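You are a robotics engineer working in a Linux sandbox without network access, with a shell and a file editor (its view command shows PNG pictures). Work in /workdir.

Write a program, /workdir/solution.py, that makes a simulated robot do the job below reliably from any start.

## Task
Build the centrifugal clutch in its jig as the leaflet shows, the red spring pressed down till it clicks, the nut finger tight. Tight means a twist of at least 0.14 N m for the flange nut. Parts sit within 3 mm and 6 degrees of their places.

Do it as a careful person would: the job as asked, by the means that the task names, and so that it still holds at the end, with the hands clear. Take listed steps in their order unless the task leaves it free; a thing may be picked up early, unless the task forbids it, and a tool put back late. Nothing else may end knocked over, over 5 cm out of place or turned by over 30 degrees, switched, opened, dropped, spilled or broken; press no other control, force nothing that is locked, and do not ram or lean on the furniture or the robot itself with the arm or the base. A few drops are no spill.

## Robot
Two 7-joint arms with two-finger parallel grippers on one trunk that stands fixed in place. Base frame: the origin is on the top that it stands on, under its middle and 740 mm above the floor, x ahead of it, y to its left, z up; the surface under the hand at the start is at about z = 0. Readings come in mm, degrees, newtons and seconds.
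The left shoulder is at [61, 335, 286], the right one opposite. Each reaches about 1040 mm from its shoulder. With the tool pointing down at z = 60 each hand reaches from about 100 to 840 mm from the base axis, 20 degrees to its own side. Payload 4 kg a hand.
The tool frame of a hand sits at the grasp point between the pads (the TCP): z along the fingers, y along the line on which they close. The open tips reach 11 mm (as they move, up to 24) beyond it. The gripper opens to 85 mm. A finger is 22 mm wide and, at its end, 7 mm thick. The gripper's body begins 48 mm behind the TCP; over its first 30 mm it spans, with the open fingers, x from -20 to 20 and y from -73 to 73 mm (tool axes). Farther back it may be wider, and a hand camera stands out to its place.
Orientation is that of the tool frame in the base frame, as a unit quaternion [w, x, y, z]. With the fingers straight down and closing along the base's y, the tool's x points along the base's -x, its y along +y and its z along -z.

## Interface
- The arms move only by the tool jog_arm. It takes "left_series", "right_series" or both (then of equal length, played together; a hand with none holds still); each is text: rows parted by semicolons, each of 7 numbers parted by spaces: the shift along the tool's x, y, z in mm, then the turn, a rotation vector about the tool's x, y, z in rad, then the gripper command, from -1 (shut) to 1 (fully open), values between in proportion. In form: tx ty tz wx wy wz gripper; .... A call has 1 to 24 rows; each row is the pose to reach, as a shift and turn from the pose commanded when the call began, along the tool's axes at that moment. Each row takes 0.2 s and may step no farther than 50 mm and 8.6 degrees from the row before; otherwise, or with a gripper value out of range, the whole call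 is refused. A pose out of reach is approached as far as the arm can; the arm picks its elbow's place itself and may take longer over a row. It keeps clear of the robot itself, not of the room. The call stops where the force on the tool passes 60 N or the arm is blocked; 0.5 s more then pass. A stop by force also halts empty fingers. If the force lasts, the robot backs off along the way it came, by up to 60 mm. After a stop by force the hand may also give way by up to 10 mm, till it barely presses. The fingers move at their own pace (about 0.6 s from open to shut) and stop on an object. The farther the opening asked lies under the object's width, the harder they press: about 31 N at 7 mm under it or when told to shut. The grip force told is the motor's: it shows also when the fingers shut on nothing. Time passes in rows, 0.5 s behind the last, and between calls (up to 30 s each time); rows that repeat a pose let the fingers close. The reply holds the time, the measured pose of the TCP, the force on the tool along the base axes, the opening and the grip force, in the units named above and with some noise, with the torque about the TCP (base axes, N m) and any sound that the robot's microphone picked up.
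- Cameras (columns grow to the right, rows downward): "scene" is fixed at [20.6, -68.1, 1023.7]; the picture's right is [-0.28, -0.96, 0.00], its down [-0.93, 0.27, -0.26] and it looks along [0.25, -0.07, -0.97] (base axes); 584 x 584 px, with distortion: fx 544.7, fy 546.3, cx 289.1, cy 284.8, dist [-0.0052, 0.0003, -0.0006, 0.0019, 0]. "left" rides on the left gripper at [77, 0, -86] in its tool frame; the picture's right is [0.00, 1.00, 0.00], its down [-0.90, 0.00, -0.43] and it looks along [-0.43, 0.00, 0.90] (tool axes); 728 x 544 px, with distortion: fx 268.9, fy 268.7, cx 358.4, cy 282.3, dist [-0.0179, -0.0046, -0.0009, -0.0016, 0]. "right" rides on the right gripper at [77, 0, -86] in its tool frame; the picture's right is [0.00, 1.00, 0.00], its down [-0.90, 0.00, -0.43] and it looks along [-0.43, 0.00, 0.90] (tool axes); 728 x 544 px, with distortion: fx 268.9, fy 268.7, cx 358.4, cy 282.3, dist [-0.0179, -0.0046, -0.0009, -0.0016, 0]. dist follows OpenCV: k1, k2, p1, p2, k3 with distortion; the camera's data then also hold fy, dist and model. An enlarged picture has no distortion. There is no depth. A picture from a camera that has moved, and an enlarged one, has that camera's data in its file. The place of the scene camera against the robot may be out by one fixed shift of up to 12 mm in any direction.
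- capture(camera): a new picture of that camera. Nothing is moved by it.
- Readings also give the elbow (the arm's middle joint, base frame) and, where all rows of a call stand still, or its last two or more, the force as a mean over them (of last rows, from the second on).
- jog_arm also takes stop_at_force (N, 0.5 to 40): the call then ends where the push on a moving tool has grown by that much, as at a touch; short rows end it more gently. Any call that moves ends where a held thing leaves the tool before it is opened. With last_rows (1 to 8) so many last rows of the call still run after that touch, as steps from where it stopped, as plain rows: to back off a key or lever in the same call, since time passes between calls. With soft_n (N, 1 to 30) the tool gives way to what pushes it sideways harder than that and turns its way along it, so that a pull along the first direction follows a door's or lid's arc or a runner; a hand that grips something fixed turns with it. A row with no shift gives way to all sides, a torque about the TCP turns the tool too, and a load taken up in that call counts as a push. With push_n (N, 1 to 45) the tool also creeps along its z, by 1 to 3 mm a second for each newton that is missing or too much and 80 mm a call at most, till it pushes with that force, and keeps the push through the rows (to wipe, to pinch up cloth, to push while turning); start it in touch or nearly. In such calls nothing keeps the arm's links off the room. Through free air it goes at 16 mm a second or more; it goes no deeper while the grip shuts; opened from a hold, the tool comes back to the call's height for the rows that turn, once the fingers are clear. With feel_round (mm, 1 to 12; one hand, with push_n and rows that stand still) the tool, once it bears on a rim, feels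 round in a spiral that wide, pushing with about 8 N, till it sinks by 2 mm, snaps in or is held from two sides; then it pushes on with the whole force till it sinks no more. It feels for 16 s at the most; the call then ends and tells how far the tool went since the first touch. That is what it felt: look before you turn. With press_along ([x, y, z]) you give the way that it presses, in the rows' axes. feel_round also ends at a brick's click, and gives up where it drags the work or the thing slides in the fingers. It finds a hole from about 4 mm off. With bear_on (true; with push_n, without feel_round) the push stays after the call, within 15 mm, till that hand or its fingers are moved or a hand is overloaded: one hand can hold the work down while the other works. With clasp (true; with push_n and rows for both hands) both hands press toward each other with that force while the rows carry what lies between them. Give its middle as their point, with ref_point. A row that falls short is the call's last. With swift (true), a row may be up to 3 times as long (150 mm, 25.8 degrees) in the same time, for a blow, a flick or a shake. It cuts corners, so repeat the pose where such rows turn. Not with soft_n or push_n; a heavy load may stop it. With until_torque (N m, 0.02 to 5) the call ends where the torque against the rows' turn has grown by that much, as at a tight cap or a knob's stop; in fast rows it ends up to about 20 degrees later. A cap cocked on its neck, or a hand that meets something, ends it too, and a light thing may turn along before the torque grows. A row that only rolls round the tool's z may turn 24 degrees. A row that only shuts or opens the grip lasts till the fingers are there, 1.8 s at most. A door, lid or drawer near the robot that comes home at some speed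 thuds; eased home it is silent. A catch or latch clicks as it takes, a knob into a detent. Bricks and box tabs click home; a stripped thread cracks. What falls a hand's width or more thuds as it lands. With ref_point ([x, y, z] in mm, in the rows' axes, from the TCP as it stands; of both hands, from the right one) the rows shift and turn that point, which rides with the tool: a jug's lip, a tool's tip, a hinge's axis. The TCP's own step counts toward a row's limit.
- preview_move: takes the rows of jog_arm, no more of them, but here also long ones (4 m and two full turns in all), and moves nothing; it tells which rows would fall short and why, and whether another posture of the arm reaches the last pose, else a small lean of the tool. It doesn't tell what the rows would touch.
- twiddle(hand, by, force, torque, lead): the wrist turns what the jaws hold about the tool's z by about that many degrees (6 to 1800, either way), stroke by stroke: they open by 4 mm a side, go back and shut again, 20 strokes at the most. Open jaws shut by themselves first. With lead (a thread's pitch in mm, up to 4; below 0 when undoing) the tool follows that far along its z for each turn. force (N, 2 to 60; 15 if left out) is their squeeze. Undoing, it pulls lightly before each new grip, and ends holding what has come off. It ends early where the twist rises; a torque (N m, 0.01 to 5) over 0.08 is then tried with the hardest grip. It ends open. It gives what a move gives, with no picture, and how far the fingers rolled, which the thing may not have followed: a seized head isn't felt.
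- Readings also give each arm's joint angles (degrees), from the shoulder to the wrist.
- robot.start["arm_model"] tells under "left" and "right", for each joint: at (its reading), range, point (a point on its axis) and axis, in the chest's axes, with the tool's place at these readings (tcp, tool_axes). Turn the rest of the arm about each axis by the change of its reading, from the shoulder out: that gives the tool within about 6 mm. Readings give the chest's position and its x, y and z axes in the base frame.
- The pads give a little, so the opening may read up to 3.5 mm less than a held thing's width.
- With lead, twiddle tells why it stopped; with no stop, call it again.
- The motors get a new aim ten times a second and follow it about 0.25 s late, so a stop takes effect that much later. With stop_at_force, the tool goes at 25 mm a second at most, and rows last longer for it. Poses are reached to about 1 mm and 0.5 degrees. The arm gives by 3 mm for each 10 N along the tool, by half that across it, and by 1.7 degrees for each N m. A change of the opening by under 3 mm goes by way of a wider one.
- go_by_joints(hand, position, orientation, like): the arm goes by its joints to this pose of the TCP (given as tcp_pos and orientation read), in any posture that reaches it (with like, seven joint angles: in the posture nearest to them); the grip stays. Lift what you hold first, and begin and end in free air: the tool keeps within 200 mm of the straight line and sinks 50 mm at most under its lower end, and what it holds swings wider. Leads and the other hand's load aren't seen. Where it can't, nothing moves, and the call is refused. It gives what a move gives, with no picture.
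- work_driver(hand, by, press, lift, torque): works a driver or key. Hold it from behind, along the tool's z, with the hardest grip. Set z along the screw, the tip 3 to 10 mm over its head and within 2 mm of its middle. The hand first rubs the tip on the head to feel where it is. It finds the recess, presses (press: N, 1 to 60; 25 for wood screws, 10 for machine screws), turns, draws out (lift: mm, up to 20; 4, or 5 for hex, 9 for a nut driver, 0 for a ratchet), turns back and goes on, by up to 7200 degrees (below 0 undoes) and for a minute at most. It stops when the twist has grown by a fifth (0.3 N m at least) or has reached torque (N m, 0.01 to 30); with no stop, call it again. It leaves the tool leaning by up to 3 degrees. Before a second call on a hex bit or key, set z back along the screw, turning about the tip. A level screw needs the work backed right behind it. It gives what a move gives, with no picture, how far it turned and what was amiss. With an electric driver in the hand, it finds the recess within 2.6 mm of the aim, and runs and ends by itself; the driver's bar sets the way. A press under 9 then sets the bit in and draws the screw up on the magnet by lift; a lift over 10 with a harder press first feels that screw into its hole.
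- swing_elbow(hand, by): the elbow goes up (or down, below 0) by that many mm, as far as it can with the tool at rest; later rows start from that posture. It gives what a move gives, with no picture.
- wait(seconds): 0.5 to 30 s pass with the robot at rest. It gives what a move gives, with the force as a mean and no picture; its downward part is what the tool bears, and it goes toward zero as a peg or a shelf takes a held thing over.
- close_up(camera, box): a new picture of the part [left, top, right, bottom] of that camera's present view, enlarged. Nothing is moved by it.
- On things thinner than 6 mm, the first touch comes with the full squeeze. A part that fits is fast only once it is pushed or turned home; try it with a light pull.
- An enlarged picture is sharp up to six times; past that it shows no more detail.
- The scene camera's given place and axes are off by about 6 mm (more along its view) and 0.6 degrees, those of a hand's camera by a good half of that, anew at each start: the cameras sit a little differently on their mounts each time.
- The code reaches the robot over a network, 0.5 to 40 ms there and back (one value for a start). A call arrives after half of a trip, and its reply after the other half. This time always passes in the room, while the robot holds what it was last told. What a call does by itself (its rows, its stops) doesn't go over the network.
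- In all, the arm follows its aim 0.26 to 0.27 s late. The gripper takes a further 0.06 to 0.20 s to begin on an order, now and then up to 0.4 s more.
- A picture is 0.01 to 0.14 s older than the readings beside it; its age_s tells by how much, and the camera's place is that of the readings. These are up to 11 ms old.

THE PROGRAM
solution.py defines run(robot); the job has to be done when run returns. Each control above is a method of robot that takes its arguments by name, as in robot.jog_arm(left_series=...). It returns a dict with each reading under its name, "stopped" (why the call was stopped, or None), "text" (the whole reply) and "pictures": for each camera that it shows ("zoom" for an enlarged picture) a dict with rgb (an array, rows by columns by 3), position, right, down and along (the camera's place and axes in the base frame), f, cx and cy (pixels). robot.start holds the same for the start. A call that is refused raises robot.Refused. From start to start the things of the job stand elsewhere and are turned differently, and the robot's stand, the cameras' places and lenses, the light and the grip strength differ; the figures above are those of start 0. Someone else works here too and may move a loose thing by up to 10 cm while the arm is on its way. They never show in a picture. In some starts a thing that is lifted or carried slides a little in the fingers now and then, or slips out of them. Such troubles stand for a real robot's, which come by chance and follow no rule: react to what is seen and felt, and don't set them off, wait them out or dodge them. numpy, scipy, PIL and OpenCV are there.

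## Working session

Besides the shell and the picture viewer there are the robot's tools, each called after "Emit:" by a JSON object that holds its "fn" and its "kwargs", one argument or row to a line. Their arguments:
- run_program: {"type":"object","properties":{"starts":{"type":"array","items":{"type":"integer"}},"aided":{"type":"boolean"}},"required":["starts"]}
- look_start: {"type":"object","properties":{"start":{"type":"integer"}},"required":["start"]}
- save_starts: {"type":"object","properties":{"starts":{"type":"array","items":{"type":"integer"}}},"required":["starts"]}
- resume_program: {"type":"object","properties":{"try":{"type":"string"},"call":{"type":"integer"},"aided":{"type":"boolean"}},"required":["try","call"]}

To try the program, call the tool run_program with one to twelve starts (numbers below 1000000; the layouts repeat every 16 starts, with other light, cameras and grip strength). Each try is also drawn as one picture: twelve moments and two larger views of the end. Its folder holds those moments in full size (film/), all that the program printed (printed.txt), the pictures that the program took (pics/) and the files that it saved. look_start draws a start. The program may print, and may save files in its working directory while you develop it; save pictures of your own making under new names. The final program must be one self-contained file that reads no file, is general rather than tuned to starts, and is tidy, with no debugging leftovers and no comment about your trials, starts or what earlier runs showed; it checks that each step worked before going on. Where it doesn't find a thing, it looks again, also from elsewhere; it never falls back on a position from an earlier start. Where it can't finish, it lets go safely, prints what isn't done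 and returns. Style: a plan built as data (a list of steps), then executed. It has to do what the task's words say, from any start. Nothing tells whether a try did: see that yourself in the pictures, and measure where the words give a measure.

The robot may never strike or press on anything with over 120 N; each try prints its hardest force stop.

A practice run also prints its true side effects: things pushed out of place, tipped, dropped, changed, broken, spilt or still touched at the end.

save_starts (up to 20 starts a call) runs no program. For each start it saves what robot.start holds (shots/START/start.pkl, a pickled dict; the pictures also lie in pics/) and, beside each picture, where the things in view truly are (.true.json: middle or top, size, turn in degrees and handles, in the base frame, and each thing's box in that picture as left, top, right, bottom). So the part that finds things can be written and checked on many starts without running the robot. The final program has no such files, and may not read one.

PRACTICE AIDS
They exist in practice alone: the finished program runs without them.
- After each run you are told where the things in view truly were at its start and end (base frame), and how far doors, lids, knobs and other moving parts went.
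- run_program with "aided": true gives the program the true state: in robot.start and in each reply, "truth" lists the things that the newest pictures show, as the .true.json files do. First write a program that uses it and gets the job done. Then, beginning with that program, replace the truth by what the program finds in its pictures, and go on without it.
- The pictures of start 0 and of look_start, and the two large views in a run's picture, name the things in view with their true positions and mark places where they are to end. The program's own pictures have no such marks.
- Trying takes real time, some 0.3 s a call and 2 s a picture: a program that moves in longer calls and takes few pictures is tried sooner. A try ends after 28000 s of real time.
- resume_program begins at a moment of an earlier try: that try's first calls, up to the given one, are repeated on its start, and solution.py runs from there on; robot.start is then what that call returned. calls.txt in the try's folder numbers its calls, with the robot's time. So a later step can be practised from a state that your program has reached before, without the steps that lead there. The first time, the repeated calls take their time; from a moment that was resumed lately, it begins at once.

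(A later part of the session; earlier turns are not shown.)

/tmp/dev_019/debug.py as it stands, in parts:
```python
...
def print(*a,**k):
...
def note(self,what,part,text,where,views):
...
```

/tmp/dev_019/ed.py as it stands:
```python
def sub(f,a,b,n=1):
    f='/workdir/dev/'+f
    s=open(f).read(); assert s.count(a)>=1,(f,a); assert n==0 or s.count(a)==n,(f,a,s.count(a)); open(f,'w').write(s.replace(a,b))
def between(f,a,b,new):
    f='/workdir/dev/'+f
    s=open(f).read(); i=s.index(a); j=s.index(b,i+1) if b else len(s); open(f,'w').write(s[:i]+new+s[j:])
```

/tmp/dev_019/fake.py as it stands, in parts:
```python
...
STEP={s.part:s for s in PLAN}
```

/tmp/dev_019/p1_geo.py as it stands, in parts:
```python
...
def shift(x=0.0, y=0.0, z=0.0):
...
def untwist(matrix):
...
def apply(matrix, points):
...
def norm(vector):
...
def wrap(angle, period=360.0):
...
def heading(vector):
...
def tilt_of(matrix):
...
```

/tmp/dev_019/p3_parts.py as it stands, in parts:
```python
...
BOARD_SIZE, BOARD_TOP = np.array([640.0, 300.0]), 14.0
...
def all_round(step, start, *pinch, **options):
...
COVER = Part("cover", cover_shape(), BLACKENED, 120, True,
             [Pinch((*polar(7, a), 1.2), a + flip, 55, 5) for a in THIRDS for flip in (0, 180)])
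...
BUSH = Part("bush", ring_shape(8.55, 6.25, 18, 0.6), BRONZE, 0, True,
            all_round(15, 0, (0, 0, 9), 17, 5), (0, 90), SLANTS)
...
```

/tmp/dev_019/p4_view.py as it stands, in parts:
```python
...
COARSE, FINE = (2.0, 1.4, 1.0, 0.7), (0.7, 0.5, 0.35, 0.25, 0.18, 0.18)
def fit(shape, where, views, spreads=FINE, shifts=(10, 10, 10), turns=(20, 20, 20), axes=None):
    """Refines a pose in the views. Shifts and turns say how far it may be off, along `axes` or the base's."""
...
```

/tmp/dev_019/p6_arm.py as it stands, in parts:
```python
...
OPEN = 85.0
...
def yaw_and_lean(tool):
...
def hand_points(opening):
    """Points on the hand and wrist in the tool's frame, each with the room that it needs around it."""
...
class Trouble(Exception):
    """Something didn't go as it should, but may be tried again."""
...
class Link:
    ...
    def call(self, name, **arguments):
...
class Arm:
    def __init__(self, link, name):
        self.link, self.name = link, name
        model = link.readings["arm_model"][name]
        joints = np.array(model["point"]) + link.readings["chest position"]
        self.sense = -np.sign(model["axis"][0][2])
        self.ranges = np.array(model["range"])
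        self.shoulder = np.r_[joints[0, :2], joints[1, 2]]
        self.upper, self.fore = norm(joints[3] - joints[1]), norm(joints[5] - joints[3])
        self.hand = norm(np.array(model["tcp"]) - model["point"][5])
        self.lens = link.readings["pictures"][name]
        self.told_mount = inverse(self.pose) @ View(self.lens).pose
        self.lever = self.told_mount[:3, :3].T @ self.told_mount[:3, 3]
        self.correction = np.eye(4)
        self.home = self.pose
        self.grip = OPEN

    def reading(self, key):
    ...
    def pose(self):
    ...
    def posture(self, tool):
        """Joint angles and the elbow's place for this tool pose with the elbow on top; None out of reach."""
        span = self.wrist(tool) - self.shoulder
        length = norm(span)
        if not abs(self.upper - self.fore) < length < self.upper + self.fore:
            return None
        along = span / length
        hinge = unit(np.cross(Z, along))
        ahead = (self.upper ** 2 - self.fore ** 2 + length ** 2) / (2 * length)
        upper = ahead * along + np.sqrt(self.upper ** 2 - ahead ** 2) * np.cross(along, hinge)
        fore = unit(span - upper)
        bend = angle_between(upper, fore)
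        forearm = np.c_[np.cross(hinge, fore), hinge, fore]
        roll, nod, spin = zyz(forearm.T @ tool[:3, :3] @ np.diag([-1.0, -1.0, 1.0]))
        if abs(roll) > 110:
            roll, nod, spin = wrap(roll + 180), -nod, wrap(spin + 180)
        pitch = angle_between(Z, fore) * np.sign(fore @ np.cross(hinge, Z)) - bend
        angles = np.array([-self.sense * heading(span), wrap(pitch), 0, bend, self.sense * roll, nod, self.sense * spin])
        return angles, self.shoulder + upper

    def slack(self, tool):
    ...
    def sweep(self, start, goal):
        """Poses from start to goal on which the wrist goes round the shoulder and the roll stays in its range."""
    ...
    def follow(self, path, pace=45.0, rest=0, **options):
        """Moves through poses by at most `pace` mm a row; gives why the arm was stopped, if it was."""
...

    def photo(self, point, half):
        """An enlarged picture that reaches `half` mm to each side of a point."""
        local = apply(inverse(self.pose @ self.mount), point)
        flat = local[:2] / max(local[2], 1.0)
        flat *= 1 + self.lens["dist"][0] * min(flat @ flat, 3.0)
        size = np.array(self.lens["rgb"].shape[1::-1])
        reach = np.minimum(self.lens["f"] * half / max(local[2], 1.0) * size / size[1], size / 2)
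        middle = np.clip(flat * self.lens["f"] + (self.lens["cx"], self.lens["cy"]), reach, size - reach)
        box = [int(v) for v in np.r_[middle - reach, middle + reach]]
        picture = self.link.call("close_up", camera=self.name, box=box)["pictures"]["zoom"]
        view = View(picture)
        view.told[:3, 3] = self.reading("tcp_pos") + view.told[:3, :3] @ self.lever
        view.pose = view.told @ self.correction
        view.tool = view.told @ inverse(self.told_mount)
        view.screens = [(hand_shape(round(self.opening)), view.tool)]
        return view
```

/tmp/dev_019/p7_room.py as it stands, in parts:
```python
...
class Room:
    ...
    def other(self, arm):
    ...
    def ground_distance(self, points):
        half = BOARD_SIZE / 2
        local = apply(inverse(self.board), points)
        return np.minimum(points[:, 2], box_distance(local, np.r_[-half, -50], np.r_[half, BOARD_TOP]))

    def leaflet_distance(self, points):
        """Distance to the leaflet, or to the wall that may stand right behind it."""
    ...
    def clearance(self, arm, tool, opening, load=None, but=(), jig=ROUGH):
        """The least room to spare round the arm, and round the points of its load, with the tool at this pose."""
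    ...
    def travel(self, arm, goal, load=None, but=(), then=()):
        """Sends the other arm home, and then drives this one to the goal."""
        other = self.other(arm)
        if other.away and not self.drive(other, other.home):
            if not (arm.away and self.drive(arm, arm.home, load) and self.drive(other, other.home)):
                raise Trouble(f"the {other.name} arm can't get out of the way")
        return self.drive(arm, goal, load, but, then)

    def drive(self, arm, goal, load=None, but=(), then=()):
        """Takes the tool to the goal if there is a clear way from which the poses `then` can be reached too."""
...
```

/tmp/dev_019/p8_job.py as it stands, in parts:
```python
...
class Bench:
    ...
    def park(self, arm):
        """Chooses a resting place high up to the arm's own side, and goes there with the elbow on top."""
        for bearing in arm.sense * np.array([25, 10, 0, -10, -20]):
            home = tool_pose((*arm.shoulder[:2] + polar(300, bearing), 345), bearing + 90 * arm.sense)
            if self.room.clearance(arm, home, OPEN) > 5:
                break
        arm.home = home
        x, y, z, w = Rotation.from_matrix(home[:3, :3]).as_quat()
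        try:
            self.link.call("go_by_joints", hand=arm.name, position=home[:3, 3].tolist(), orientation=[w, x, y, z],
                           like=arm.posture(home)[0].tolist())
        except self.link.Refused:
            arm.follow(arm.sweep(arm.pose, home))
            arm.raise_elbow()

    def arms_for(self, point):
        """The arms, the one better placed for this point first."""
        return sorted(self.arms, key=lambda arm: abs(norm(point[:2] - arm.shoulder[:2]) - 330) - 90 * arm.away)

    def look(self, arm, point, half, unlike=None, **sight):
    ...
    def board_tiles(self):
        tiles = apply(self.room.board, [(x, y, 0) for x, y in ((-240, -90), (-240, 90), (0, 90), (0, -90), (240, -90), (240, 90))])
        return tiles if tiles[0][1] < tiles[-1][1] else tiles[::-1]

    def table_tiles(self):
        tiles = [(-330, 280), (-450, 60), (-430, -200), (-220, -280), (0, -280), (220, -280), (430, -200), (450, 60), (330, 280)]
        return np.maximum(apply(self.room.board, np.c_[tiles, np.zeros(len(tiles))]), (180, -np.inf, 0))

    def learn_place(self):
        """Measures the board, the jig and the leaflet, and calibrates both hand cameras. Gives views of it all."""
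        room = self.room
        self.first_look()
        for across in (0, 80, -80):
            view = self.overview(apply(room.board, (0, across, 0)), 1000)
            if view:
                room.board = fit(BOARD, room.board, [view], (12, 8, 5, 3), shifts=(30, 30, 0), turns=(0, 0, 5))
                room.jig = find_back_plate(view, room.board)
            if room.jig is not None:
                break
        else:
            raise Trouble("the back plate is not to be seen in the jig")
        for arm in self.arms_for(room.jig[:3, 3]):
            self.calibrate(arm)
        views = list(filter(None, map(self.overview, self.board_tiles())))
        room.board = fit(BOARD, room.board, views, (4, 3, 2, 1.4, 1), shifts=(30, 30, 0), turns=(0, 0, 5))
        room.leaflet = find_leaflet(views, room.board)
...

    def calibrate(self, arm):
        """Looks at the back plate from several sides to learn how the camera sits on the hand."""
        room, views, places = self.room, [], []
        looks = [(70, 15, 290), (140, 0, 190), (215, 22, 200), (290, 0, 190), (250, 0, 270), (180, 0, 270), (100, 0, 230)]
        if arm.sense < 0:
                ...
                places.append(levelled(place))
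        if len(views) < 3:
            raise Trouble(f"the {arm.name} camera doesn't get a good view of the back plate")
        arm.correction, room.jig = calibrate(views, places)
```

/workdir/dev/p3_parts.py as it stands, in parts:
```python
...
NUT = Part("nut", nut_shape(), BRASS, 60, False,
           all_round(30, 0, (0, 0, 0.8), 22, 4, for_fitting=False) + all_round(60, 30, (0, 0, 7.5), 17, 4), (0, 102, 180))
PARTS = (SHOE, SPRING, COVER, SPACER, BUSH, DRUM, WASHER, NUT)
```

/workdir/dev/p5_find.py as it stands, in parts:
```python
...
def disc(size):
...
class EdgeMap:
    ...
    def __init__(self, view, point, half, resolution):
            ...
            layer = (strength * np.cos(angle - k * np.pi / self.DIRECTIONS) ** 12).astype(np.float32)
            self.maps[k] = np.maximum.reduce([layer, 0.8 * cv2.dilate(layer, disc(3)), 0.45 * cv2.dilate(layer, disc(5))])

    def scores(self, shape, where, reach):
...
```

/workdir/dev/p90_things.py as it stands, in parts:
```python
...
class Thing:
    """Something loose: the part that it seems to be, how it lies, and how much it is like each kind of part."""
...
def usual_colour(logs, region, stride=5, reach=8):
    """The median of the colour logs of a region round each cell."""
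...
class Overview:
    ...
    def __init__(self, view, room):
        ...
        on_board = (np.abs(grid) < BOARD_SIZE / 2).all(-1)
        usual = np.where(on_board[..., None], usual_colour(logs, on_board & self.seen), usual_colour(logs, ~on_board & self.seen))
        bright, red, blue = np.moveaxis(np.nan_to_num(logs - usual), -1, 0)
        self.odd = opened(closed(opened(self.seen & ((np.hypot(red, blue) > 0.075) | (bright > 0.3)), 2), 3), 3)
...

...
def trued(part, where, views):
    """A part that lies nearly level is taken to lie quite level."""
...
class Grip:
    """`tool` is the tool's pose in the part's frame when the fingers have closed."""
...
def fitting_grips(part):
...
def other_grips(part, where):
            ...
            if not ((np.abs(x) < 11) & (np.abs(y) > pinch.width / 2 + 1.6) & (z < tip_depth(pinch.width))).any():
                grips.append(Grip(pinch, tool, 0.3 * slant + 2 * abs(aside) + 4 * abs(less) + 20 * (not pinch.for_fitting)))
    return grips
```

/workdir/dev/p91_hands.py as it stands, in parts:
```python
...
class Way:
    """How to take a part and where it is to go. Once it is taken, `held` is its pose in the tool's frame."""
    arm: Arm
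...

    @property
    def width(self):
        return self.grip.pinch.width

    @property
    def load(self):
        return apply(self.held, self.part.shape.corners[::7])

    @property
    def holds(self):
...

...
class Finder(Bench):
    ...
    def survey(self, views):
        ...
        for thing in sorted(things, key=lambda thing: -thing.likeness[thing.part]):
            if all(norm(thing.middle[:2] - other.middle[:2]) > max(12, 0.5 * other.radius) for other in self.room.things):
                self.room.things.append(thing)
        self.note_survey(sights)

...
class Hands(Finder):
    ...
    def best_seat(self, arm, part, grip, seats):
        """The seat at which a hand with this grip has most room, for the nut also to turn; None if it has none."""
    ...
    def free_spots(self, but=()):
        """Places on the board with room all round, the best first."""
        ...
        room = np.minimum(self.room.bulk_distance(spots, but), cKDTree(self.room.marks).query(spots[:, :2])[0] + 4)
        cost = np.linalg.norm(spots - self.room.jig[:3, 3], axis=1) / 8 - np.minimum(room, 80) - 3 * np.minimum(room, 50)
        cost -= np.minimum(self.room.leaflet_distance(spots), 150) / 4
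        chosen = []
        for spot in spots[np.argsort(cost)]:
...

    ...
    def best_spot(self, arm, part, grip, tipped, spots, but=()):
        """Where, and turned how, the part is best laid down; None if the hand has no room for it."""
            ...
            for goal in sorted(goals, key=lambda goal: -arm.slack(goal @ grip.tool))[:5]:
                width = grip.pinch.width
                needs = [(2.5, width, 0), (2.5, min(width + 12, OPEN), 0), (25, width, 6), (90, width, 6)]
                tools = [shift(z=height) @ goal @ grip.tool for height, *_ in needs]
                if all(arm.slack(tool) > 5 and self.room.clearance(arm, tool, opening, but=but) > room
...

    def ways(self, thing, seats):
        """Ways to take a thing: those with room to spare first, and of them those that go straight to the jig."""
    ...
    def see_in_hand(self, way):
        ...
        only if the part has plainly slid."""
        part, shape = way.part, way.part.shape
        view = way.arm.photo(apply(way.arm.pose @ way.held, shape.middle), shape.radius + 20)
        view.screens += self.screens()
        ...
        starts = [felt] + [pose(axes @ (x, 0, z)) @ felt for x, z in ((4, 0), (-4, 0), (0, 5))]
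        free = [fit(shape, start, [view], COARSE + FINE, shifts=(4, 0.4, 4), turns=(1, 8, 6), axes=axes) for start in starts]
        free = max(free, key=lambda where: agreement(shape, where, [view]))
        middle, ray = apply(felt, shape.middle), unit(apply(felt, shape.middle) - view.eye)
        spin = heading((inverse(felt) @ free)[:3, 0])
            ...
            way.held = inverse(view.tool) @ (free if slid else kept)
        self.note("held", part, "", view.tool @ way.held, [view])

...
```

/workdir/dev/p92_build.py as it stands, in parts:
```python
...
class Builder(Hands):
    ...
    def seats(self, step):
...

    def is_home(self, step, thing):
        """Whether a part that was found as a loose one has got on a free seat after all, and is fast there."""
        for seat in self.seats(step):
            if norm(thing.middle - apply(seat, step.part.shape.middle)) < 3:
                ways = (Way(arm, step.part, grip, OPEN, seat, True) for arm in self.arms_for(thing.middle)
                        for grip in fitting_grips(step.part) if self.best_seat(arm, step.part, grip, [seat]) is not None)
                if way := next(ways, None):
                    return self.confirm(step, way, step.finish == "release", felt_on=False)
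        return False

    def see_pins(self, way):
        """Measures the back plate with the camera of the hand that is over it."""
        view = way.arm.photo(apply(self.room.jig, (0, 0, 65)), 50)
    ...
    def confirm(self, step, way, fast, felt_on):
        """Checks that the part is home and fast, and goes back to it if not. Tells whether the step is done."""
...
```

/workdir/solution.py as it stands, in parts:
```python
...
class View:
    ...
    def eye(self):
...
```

```bash
cd /workdir && cat > /tmp/e.py <<'E'
exec(open('/workdir/dev/ed.py').read())
f='p6_arm.py'
sub(f,'''    @property
    def mount(self):
''','''    @property
    def wound_up(self):
        """Whether the upper arm or the forearm has rolled far from the posture with which the ways are planned."""
        found = self.posture(self.pose)
        return found is not None and np.abs(found[0] - self.reading("joint angles"))[[2, 4]].max() > 80

    @property
    def mount(self):
''')
sub(f,'''    def photo(self, point, half):
''','''    def straighten(self):
        """Goes by the joints to the resting place, with the elbow on top; tells whether it could."""
        x, y, z, w = Rotation.from_matrix(self.home[:3, :3]).as_quat()
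        try:
            self.link.call("go_by_joints", hand=self.name, position=self.home[:3, 3].tolist(),
                           orientation=[w, x, y, z], like=self.posture(self.home)[0].tolist())
        except self.link.Refused:
            return False
        return True

    def photo(self, point, half):
''')
f='p8_job.py'
between(f,"        x, y, z, w = Rotation","            arm.follow(arm.sweep(arm.pose, home))","        if not arm.straighten():\n")
f='p7_room.py'
sub(f,'''        return self.drive(arm, goal, load, but, then)
''','''        if load is None and arm.wound_up and (not arm.away or self.drive(arm, arm.home)):
            arm.straighten()
        return self.drive(arm, goal, load, but, then)
''')
sub(f,"half = BOARD_SIZE / 2\n","half = BOARD_SIZE / 2 + 1.5\n")
f='p91_hands.py'
sub(f,'''                width = grip.pinch.width
                needs = [(2.5, width, 0), (2.5, min(width + 12, OPEN), 0), (25, width, 6), (90, width, 6)]
''','''                width, low = grip.pinch.width, 5 if part.thin else 2.5
                needs = [(low, width, 0), (low, min(width + 12, OPEN), 0), (25, width, 6), (90, width, 6)]
''')
E
python3 /tmp/e.py; sed -n '/def park/,/def arms_for/p' dev/p8_job.py; cat > /tmp/d.py <<'E'
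exec(open('/workdir/dev/fake.py').read())
b,D=load('022_start40/n029*pkl');r=b.room
r.things=[t for t in r.things if t.part is not COVER]
arm=b.arms[1]
for g in fitting_grips(COVER)[:3]:
    print(b.best_spot(arm,COVER,g,pose(rotation=D['where'][:3,:3]),b.free_spots()))
b,D=load('022_start60/n032*pkl');r=b.room
th=Thing(BUSH,trued(BUSH,D['where'],D['views']));r.things=[x for x in r.things if norm(x.middle-th.middle)>15]+[th]
print(untwist(r.board),th.middle)
for k,w in enumerate(b.ways(th,b.seats(STEP[BUSH]))):
    tool=th.where@w.grip.tool
    print(w.arm.name,w.to_jig,w.opening,w.width,yaw_and_lean(tool),[round(r.clearance(w.arm,tool@shift(z=z),w.opening,but=[th]),1) for z in(0,-10,-20,-30)],round(tilt_of(w.goal)),tool[:3,3],apply(tool,hand_points(round(w.opening))[:30,:3])[:,0].max())
    if k>4: break
E
python3 /tmp/d.py
```

```text
    def park(self, arm):
        """Chooses a resting place high up to the arm's own side, and goes there with the elbow on top."""
        for bearing in arm.sense * np.array([25, 10, 0, -10, -20]):
            home = tool_pose((*arm.shoulder[:2] + polar(300, bearing), 345), bearing + 90 * arm.sense)
            if self.room.clearance(arm, home, OPEN) > 5:
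                break
        arm.home = home
        if not arm.straighten():
            arm.follow(arm.sweep(arm.pose, home))
            arm.raise_elbow()

    def arms_for(self, point):
[[  0.01   1.     0.   260.42]
 [ -1.     0.01   0.    76.3 ]
 [  0.    -0.     1.    14.08]
 [  0.     0.     0.     1.  ]]
[[  0.01   1.     0.   260.42]
 [ -1.     0.01   0.    76.3 ]
 [  0.    -0.     1.    14.08]
 [  0.     0.     0.     1.  ]]
[[  0.01   1.     0.   260.42]
 [ -1.     0.01   0.    76.3 ]
 [  0.    -0.     1.    14.08]
 [  0.     0.     0.     1.  ]]
[ 329.88 -150.21   -0.     -0.     -0.     -1.57] [ 170.19 -215.83    8.84]
left False 31 17 (1.091041425345829, array([ 0., -0.,  0.])) [0.6, 0.8, 7.0, 6.9] 0 [ 166.19 -215.91   28.07] 177.6147675873469
left False 31 17 (-178.9089585748342, array([ 0., -0.,  0.])) [0.6, 0.8, 7.0, 6.9] 0 [ 166.19 -215.91   28.07] 177.61476758727665
left False 31 17 (1.091041425345829, array([ 0., -0.,  0.])) [0.6, 1.7, 7.0, 6.9] 0 [ 166.19 -215.91   29.27] 177.61476757837585
left False 31 17 (-178.9089585748342, array([ 0., -0.,  0.])) [0.6, 1.7, 7.0, 6.9] 0 [ 166.19 -215.91   29.27] 177.61476757830562
left False 31 17 (1.0910414105000907, array([-0.19, 10.  ,  0.  ])) [0.4, -0.3, 8.9, 18.7] 0 [ 169.59 -215.85   28.47] 176.7797540619112
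left False 31 17 (-178.90895858967994, array([-0.19, 10.  ,  0.  ])) [0.4, -0.3, 8.9, 18.7] 0 [ 169.59 -215.85   28.47] 176.77975406184086
```

```bash
cd /workdir && cat > /tmp/e.py <<'E'
exec(open('/workdir/dev/ed.py').read())
f='p6_arm.py'
sub(f,'''        self.correction = np.eye(4)
''','''        self.correction, self.usable = np.eye(4), True
''')
f='p8_job.py'
sub(f,'''        """The arms, the one better placed for this point first."""
        return sorted(self.arms, key=lambda arm: abs(norm(point[:2] - arm.shoulder[:2]) - 330) - 90 * arm.away)
''','''        """The usable arms, the one better placed for this point first."""
        arms = (arm for arm in self.arms if arm.usable)
        return sorted(arms, key=lambda arm: abs(norm(point[:2] - arm.shoulder[:2]) - 330) - 90 * arm.away)
''')
sub(f,'''            self.calibrate(arm)
''','''            arm.usable = self.calibrate(arm)
        if not any(arm.usable for arm in self.arms):
            raise Trouble("neither camera gets a good view of the back plate")
''')
sub(f,'''to learn how the camera sits on the hand."""''','''to learn how the camera sits on the hand; tells if it could."""''')
sub(f,'''        if len(views) < 3:
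            raise Trouble(f"the {arm.name} camera doesn't get a good view of the back plate")
        arm.correction, room.jig = calibrate(views, places)
''','''        if len(views) >= 3:
            arm.correction, room.jig = calibrate(views, places)
        return len(views) >= 3
''')
E
python3 /tmp/e.py; python3 build.py final; cat > dev/lint.py <<'E'
import ast,re,collections
src=open('/workdir/solution.py').read();T=ast.parse(src)
for f in ast.walk(T):
    if isinstance(f,ast.FunctionDef):
        st={n.id for n in ast.walk(f) if isinstance(n,ast.Name) and isinstance(n.ctx,ast.Store)}|{a.arg for a in f.args.args}
        ld={n.id for n in ast.walk(f) if isinstance(n,ast.Name) and isinstance(n.ctx,ast.Load)}
        u=st-ld-{'_','self'}
        if u: print('unused',f.name,u)
W=collections.Counter(re.findall(r'\w+',src))
for n in ast.walk(T):
    if isinstance(n,(ast.FunctionDef,ast.ClassDef)) and W[n.name]<2: print('once',n.name)
    if isinstance(n,ast.Name) and isinstance(n.ctx,ast.Store) and W[n.id]<2: print('once',n.id)
    if isinstance(n,ast.Attribute) and isinstance(n.ctx,ast.Store) and W[n.attr]<2: print('once',n.attr)
for k,l in enumerate(src.split('\n'),1):
    if len(l)>120: print(k,len(l),l.strip()[:70])
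print(src.count('\n'),'lines')
E
python3 dev/lint.py
```

```text
unused see_in_hand {'part'}
343 122 all_round(30, 0, (0, 0, 0.8), 22, 4, for_fitting=False) + all_round(60
656 122 self.maps[k] = np.maximum.reduce([layer, 0.8 * cv2.dilate(layer, disc(
863 121 angles = np.array([-self.sense * heading(span), wrap(pitch), 0, bend, 
1242 131 tiles = apply(self.room.board, [(x, y, 0) for x, y in ((-240, -90), (-
1246 129 tiles = [(-330, 280), (-450, 60), (-430, -200), (-220, -280), (0, -280
1274 122 looks = [(70, 15, 290), (140, 0, 190), (215, 22, 200), (290, 0, 190), 
1385 130 usual = np.where(on_board[..., None], usual_colour(logs, on_board & se
1533 124 grips.append(Grip(pinch, tool, 0.3 * slant + 2 * abs(aside) + 4 * abs(
1602 122 if all(norm(thing.middle[:2] - other.middle[:2]) > max(12, 0.5 * other
1725 121 cost = np.linalg.norm(spots - self.room.jig[:3, 3], axis=1) / 8 - np.m
1850 125 free = [fit(shape, start, [view], COARSE + FINE, shifts=(4, 0.4, 4), t
1958 121 for grip in fitting_grips(step.part) if self.best_seat(arm, step.part,
2119 lines
```

```bash
cd /workdir && cat > /tmp/e.py <<'E'
exec(open('/workdir/dev/ed.py').read())
sub('p3_parts.py','''all_round(60, 30, (0, 0, 7.5), 17, 4), (0, 102, 180))''','''all_round(60, 30, (0, 0, 7.5), 17, 4),
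           (0, 102, 180))''')
sub('p5_find.py','''            self.maps[k] = np.maximum.reduce([layer, 0.8 * cv2.dilate(layer, disc(3)), 0.45 * cv2.dilate(layer, disc(5))])
''','''            near, farther = cv2.dilate(layer, disc(3)), cv2.dilate(layer, disc(5))
            self.maps[k] = np.maximum.reduce([layer, 0.8 * near, 0.45 * farther])
''')
sub('p6_arm.py','''        angles = np.array([-self.sense * heading(span), wrap(pitch), 0, bend, self.sense * roll, nod, self.sense * spin])
        return angles, self.shoulder + upper
''','''        angles = [-self.sense * heading(span), wrap(pitch), 0, bend, self.sense * roll, nod, self.sense * spin]
        return np.array(angles), self.shoulder + upper
''')
f='p8_job.py'
sub(f,'''        tiles = apply(self.room.board, [(x, y, 0) for x, y in ((-240, -90), (-240, 90), (0, 90), (0, -90), (240, -90), (240, 90))])
''','''        tiles = [(-240, -90), (-240, 90), (0, 90), (0, -90), (240, -90), (240, 90)]
        tiles = apply(self.room.board, np.c_[tiles, np.zeros(len(tiles))])
''')
sub(f,"(0, -280), (220, -280), (430","(0, -280),\n                 (220, -280), (430")
sub(f,"(290, 0, 190), (250, 0, 270)","(290, 0, 190),\n                 (250, 0, 270)")
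f='p90_things.py'
sub(f,'''        usual = np.where(on_board[..., None], usual_colour(logs, on_board & self.seen), usual_colour(logs, ~on_board & self.seen))
''','''        usual = np.where(on_board[..., None], *(usual_colour(logs, side & self.seen) for side in (on_board, ~on_board)))
''')
sub(f,'''                grips.append(Grip(pinch, tool, 0.3 * slant + 2 * abs(aside) + 4 * abs(less) + 20 * (not pinch.for_fitting)))
''','''                cost = 0.3 * slant + 2 * abs(aside) + 4 * abs(less) + 20 * (not pinch.for_fitting)
                grips.append(Grip(pinch, tool, cost))
''')
f='p91_hands.py'
sub(f,'''            if all(norm(thing.middle[:2] - other.middle[:2]) > max(12, 0.5 * other.radius) for other in self.room.things):
''','''            if all(norm((thing.middle - other.middle)[:2]) > max(12, other.radius / 2) for other in self.room.things):
''')
sub(f,'''        cost = np.linalg.norm(spots - self.room.jig[:3, 3], axis=1) / 8 - np.minimum(room, 80) - 3 * np.minimum(room, 50)
        cost -= np.minimum(self.room.leaflet_distance(spots), 150) / 4
''','''        cost = np.linalg.norm(spots - self.room.jig[:3, 3], axis=1) / 8
        cost -= np.minimum(room, 80) + 3 * np.minimum(room, 50) + np.minimum(self.room.leaflet_distance(spots), 150) / 4
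''')
sub(f,'''        free = [fit(shape, start, [view], COARSE + FINE, shifts=(4, 0.4, 4), turns=(1, 8, 6), axes=axes) for start in starts]
''','''        free = [fit(shape, start, [view], COARSE + FINE, shifts=(4, 0.4, 4), turns=(1, 8, 6), axes=axes)
                for start in starts]
''')
sub(f,'''        part, shape = way.part, way.part.shape
''','''        shape = way.part.shape
''')
sub(f,'self.note("held", part,','self.note("held", way.part,')
f='p92_build.py'
between(f,"    def is_home(self","    def see_pins",'''    def is_home(self, step, thing):
        """Whether a part that was found as a loose one has got on a free seat after all, and is fast there."""
        part = step.part
        for seat in self.seats(step):
            if norm(thing.middle - apply(seat, part.shape.middle)) < 3:
                for arm, grip in itertools.product(self.arms_for(thing.middle), fitting_grips(part)):
                    if self.best_seat(arm, part, grip, [seat]) is not None:
                        way = Way(arm, part, grip, OPEN, seat, True)
                        return self.confirm(step, way, step.finish == "release", felt_on=False)
        return False

''')
E
python3 /tmp/e.py; python3 build.py final; python3 dev/lint.py; python3 build.py dev
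```

```text
2127 lines
```

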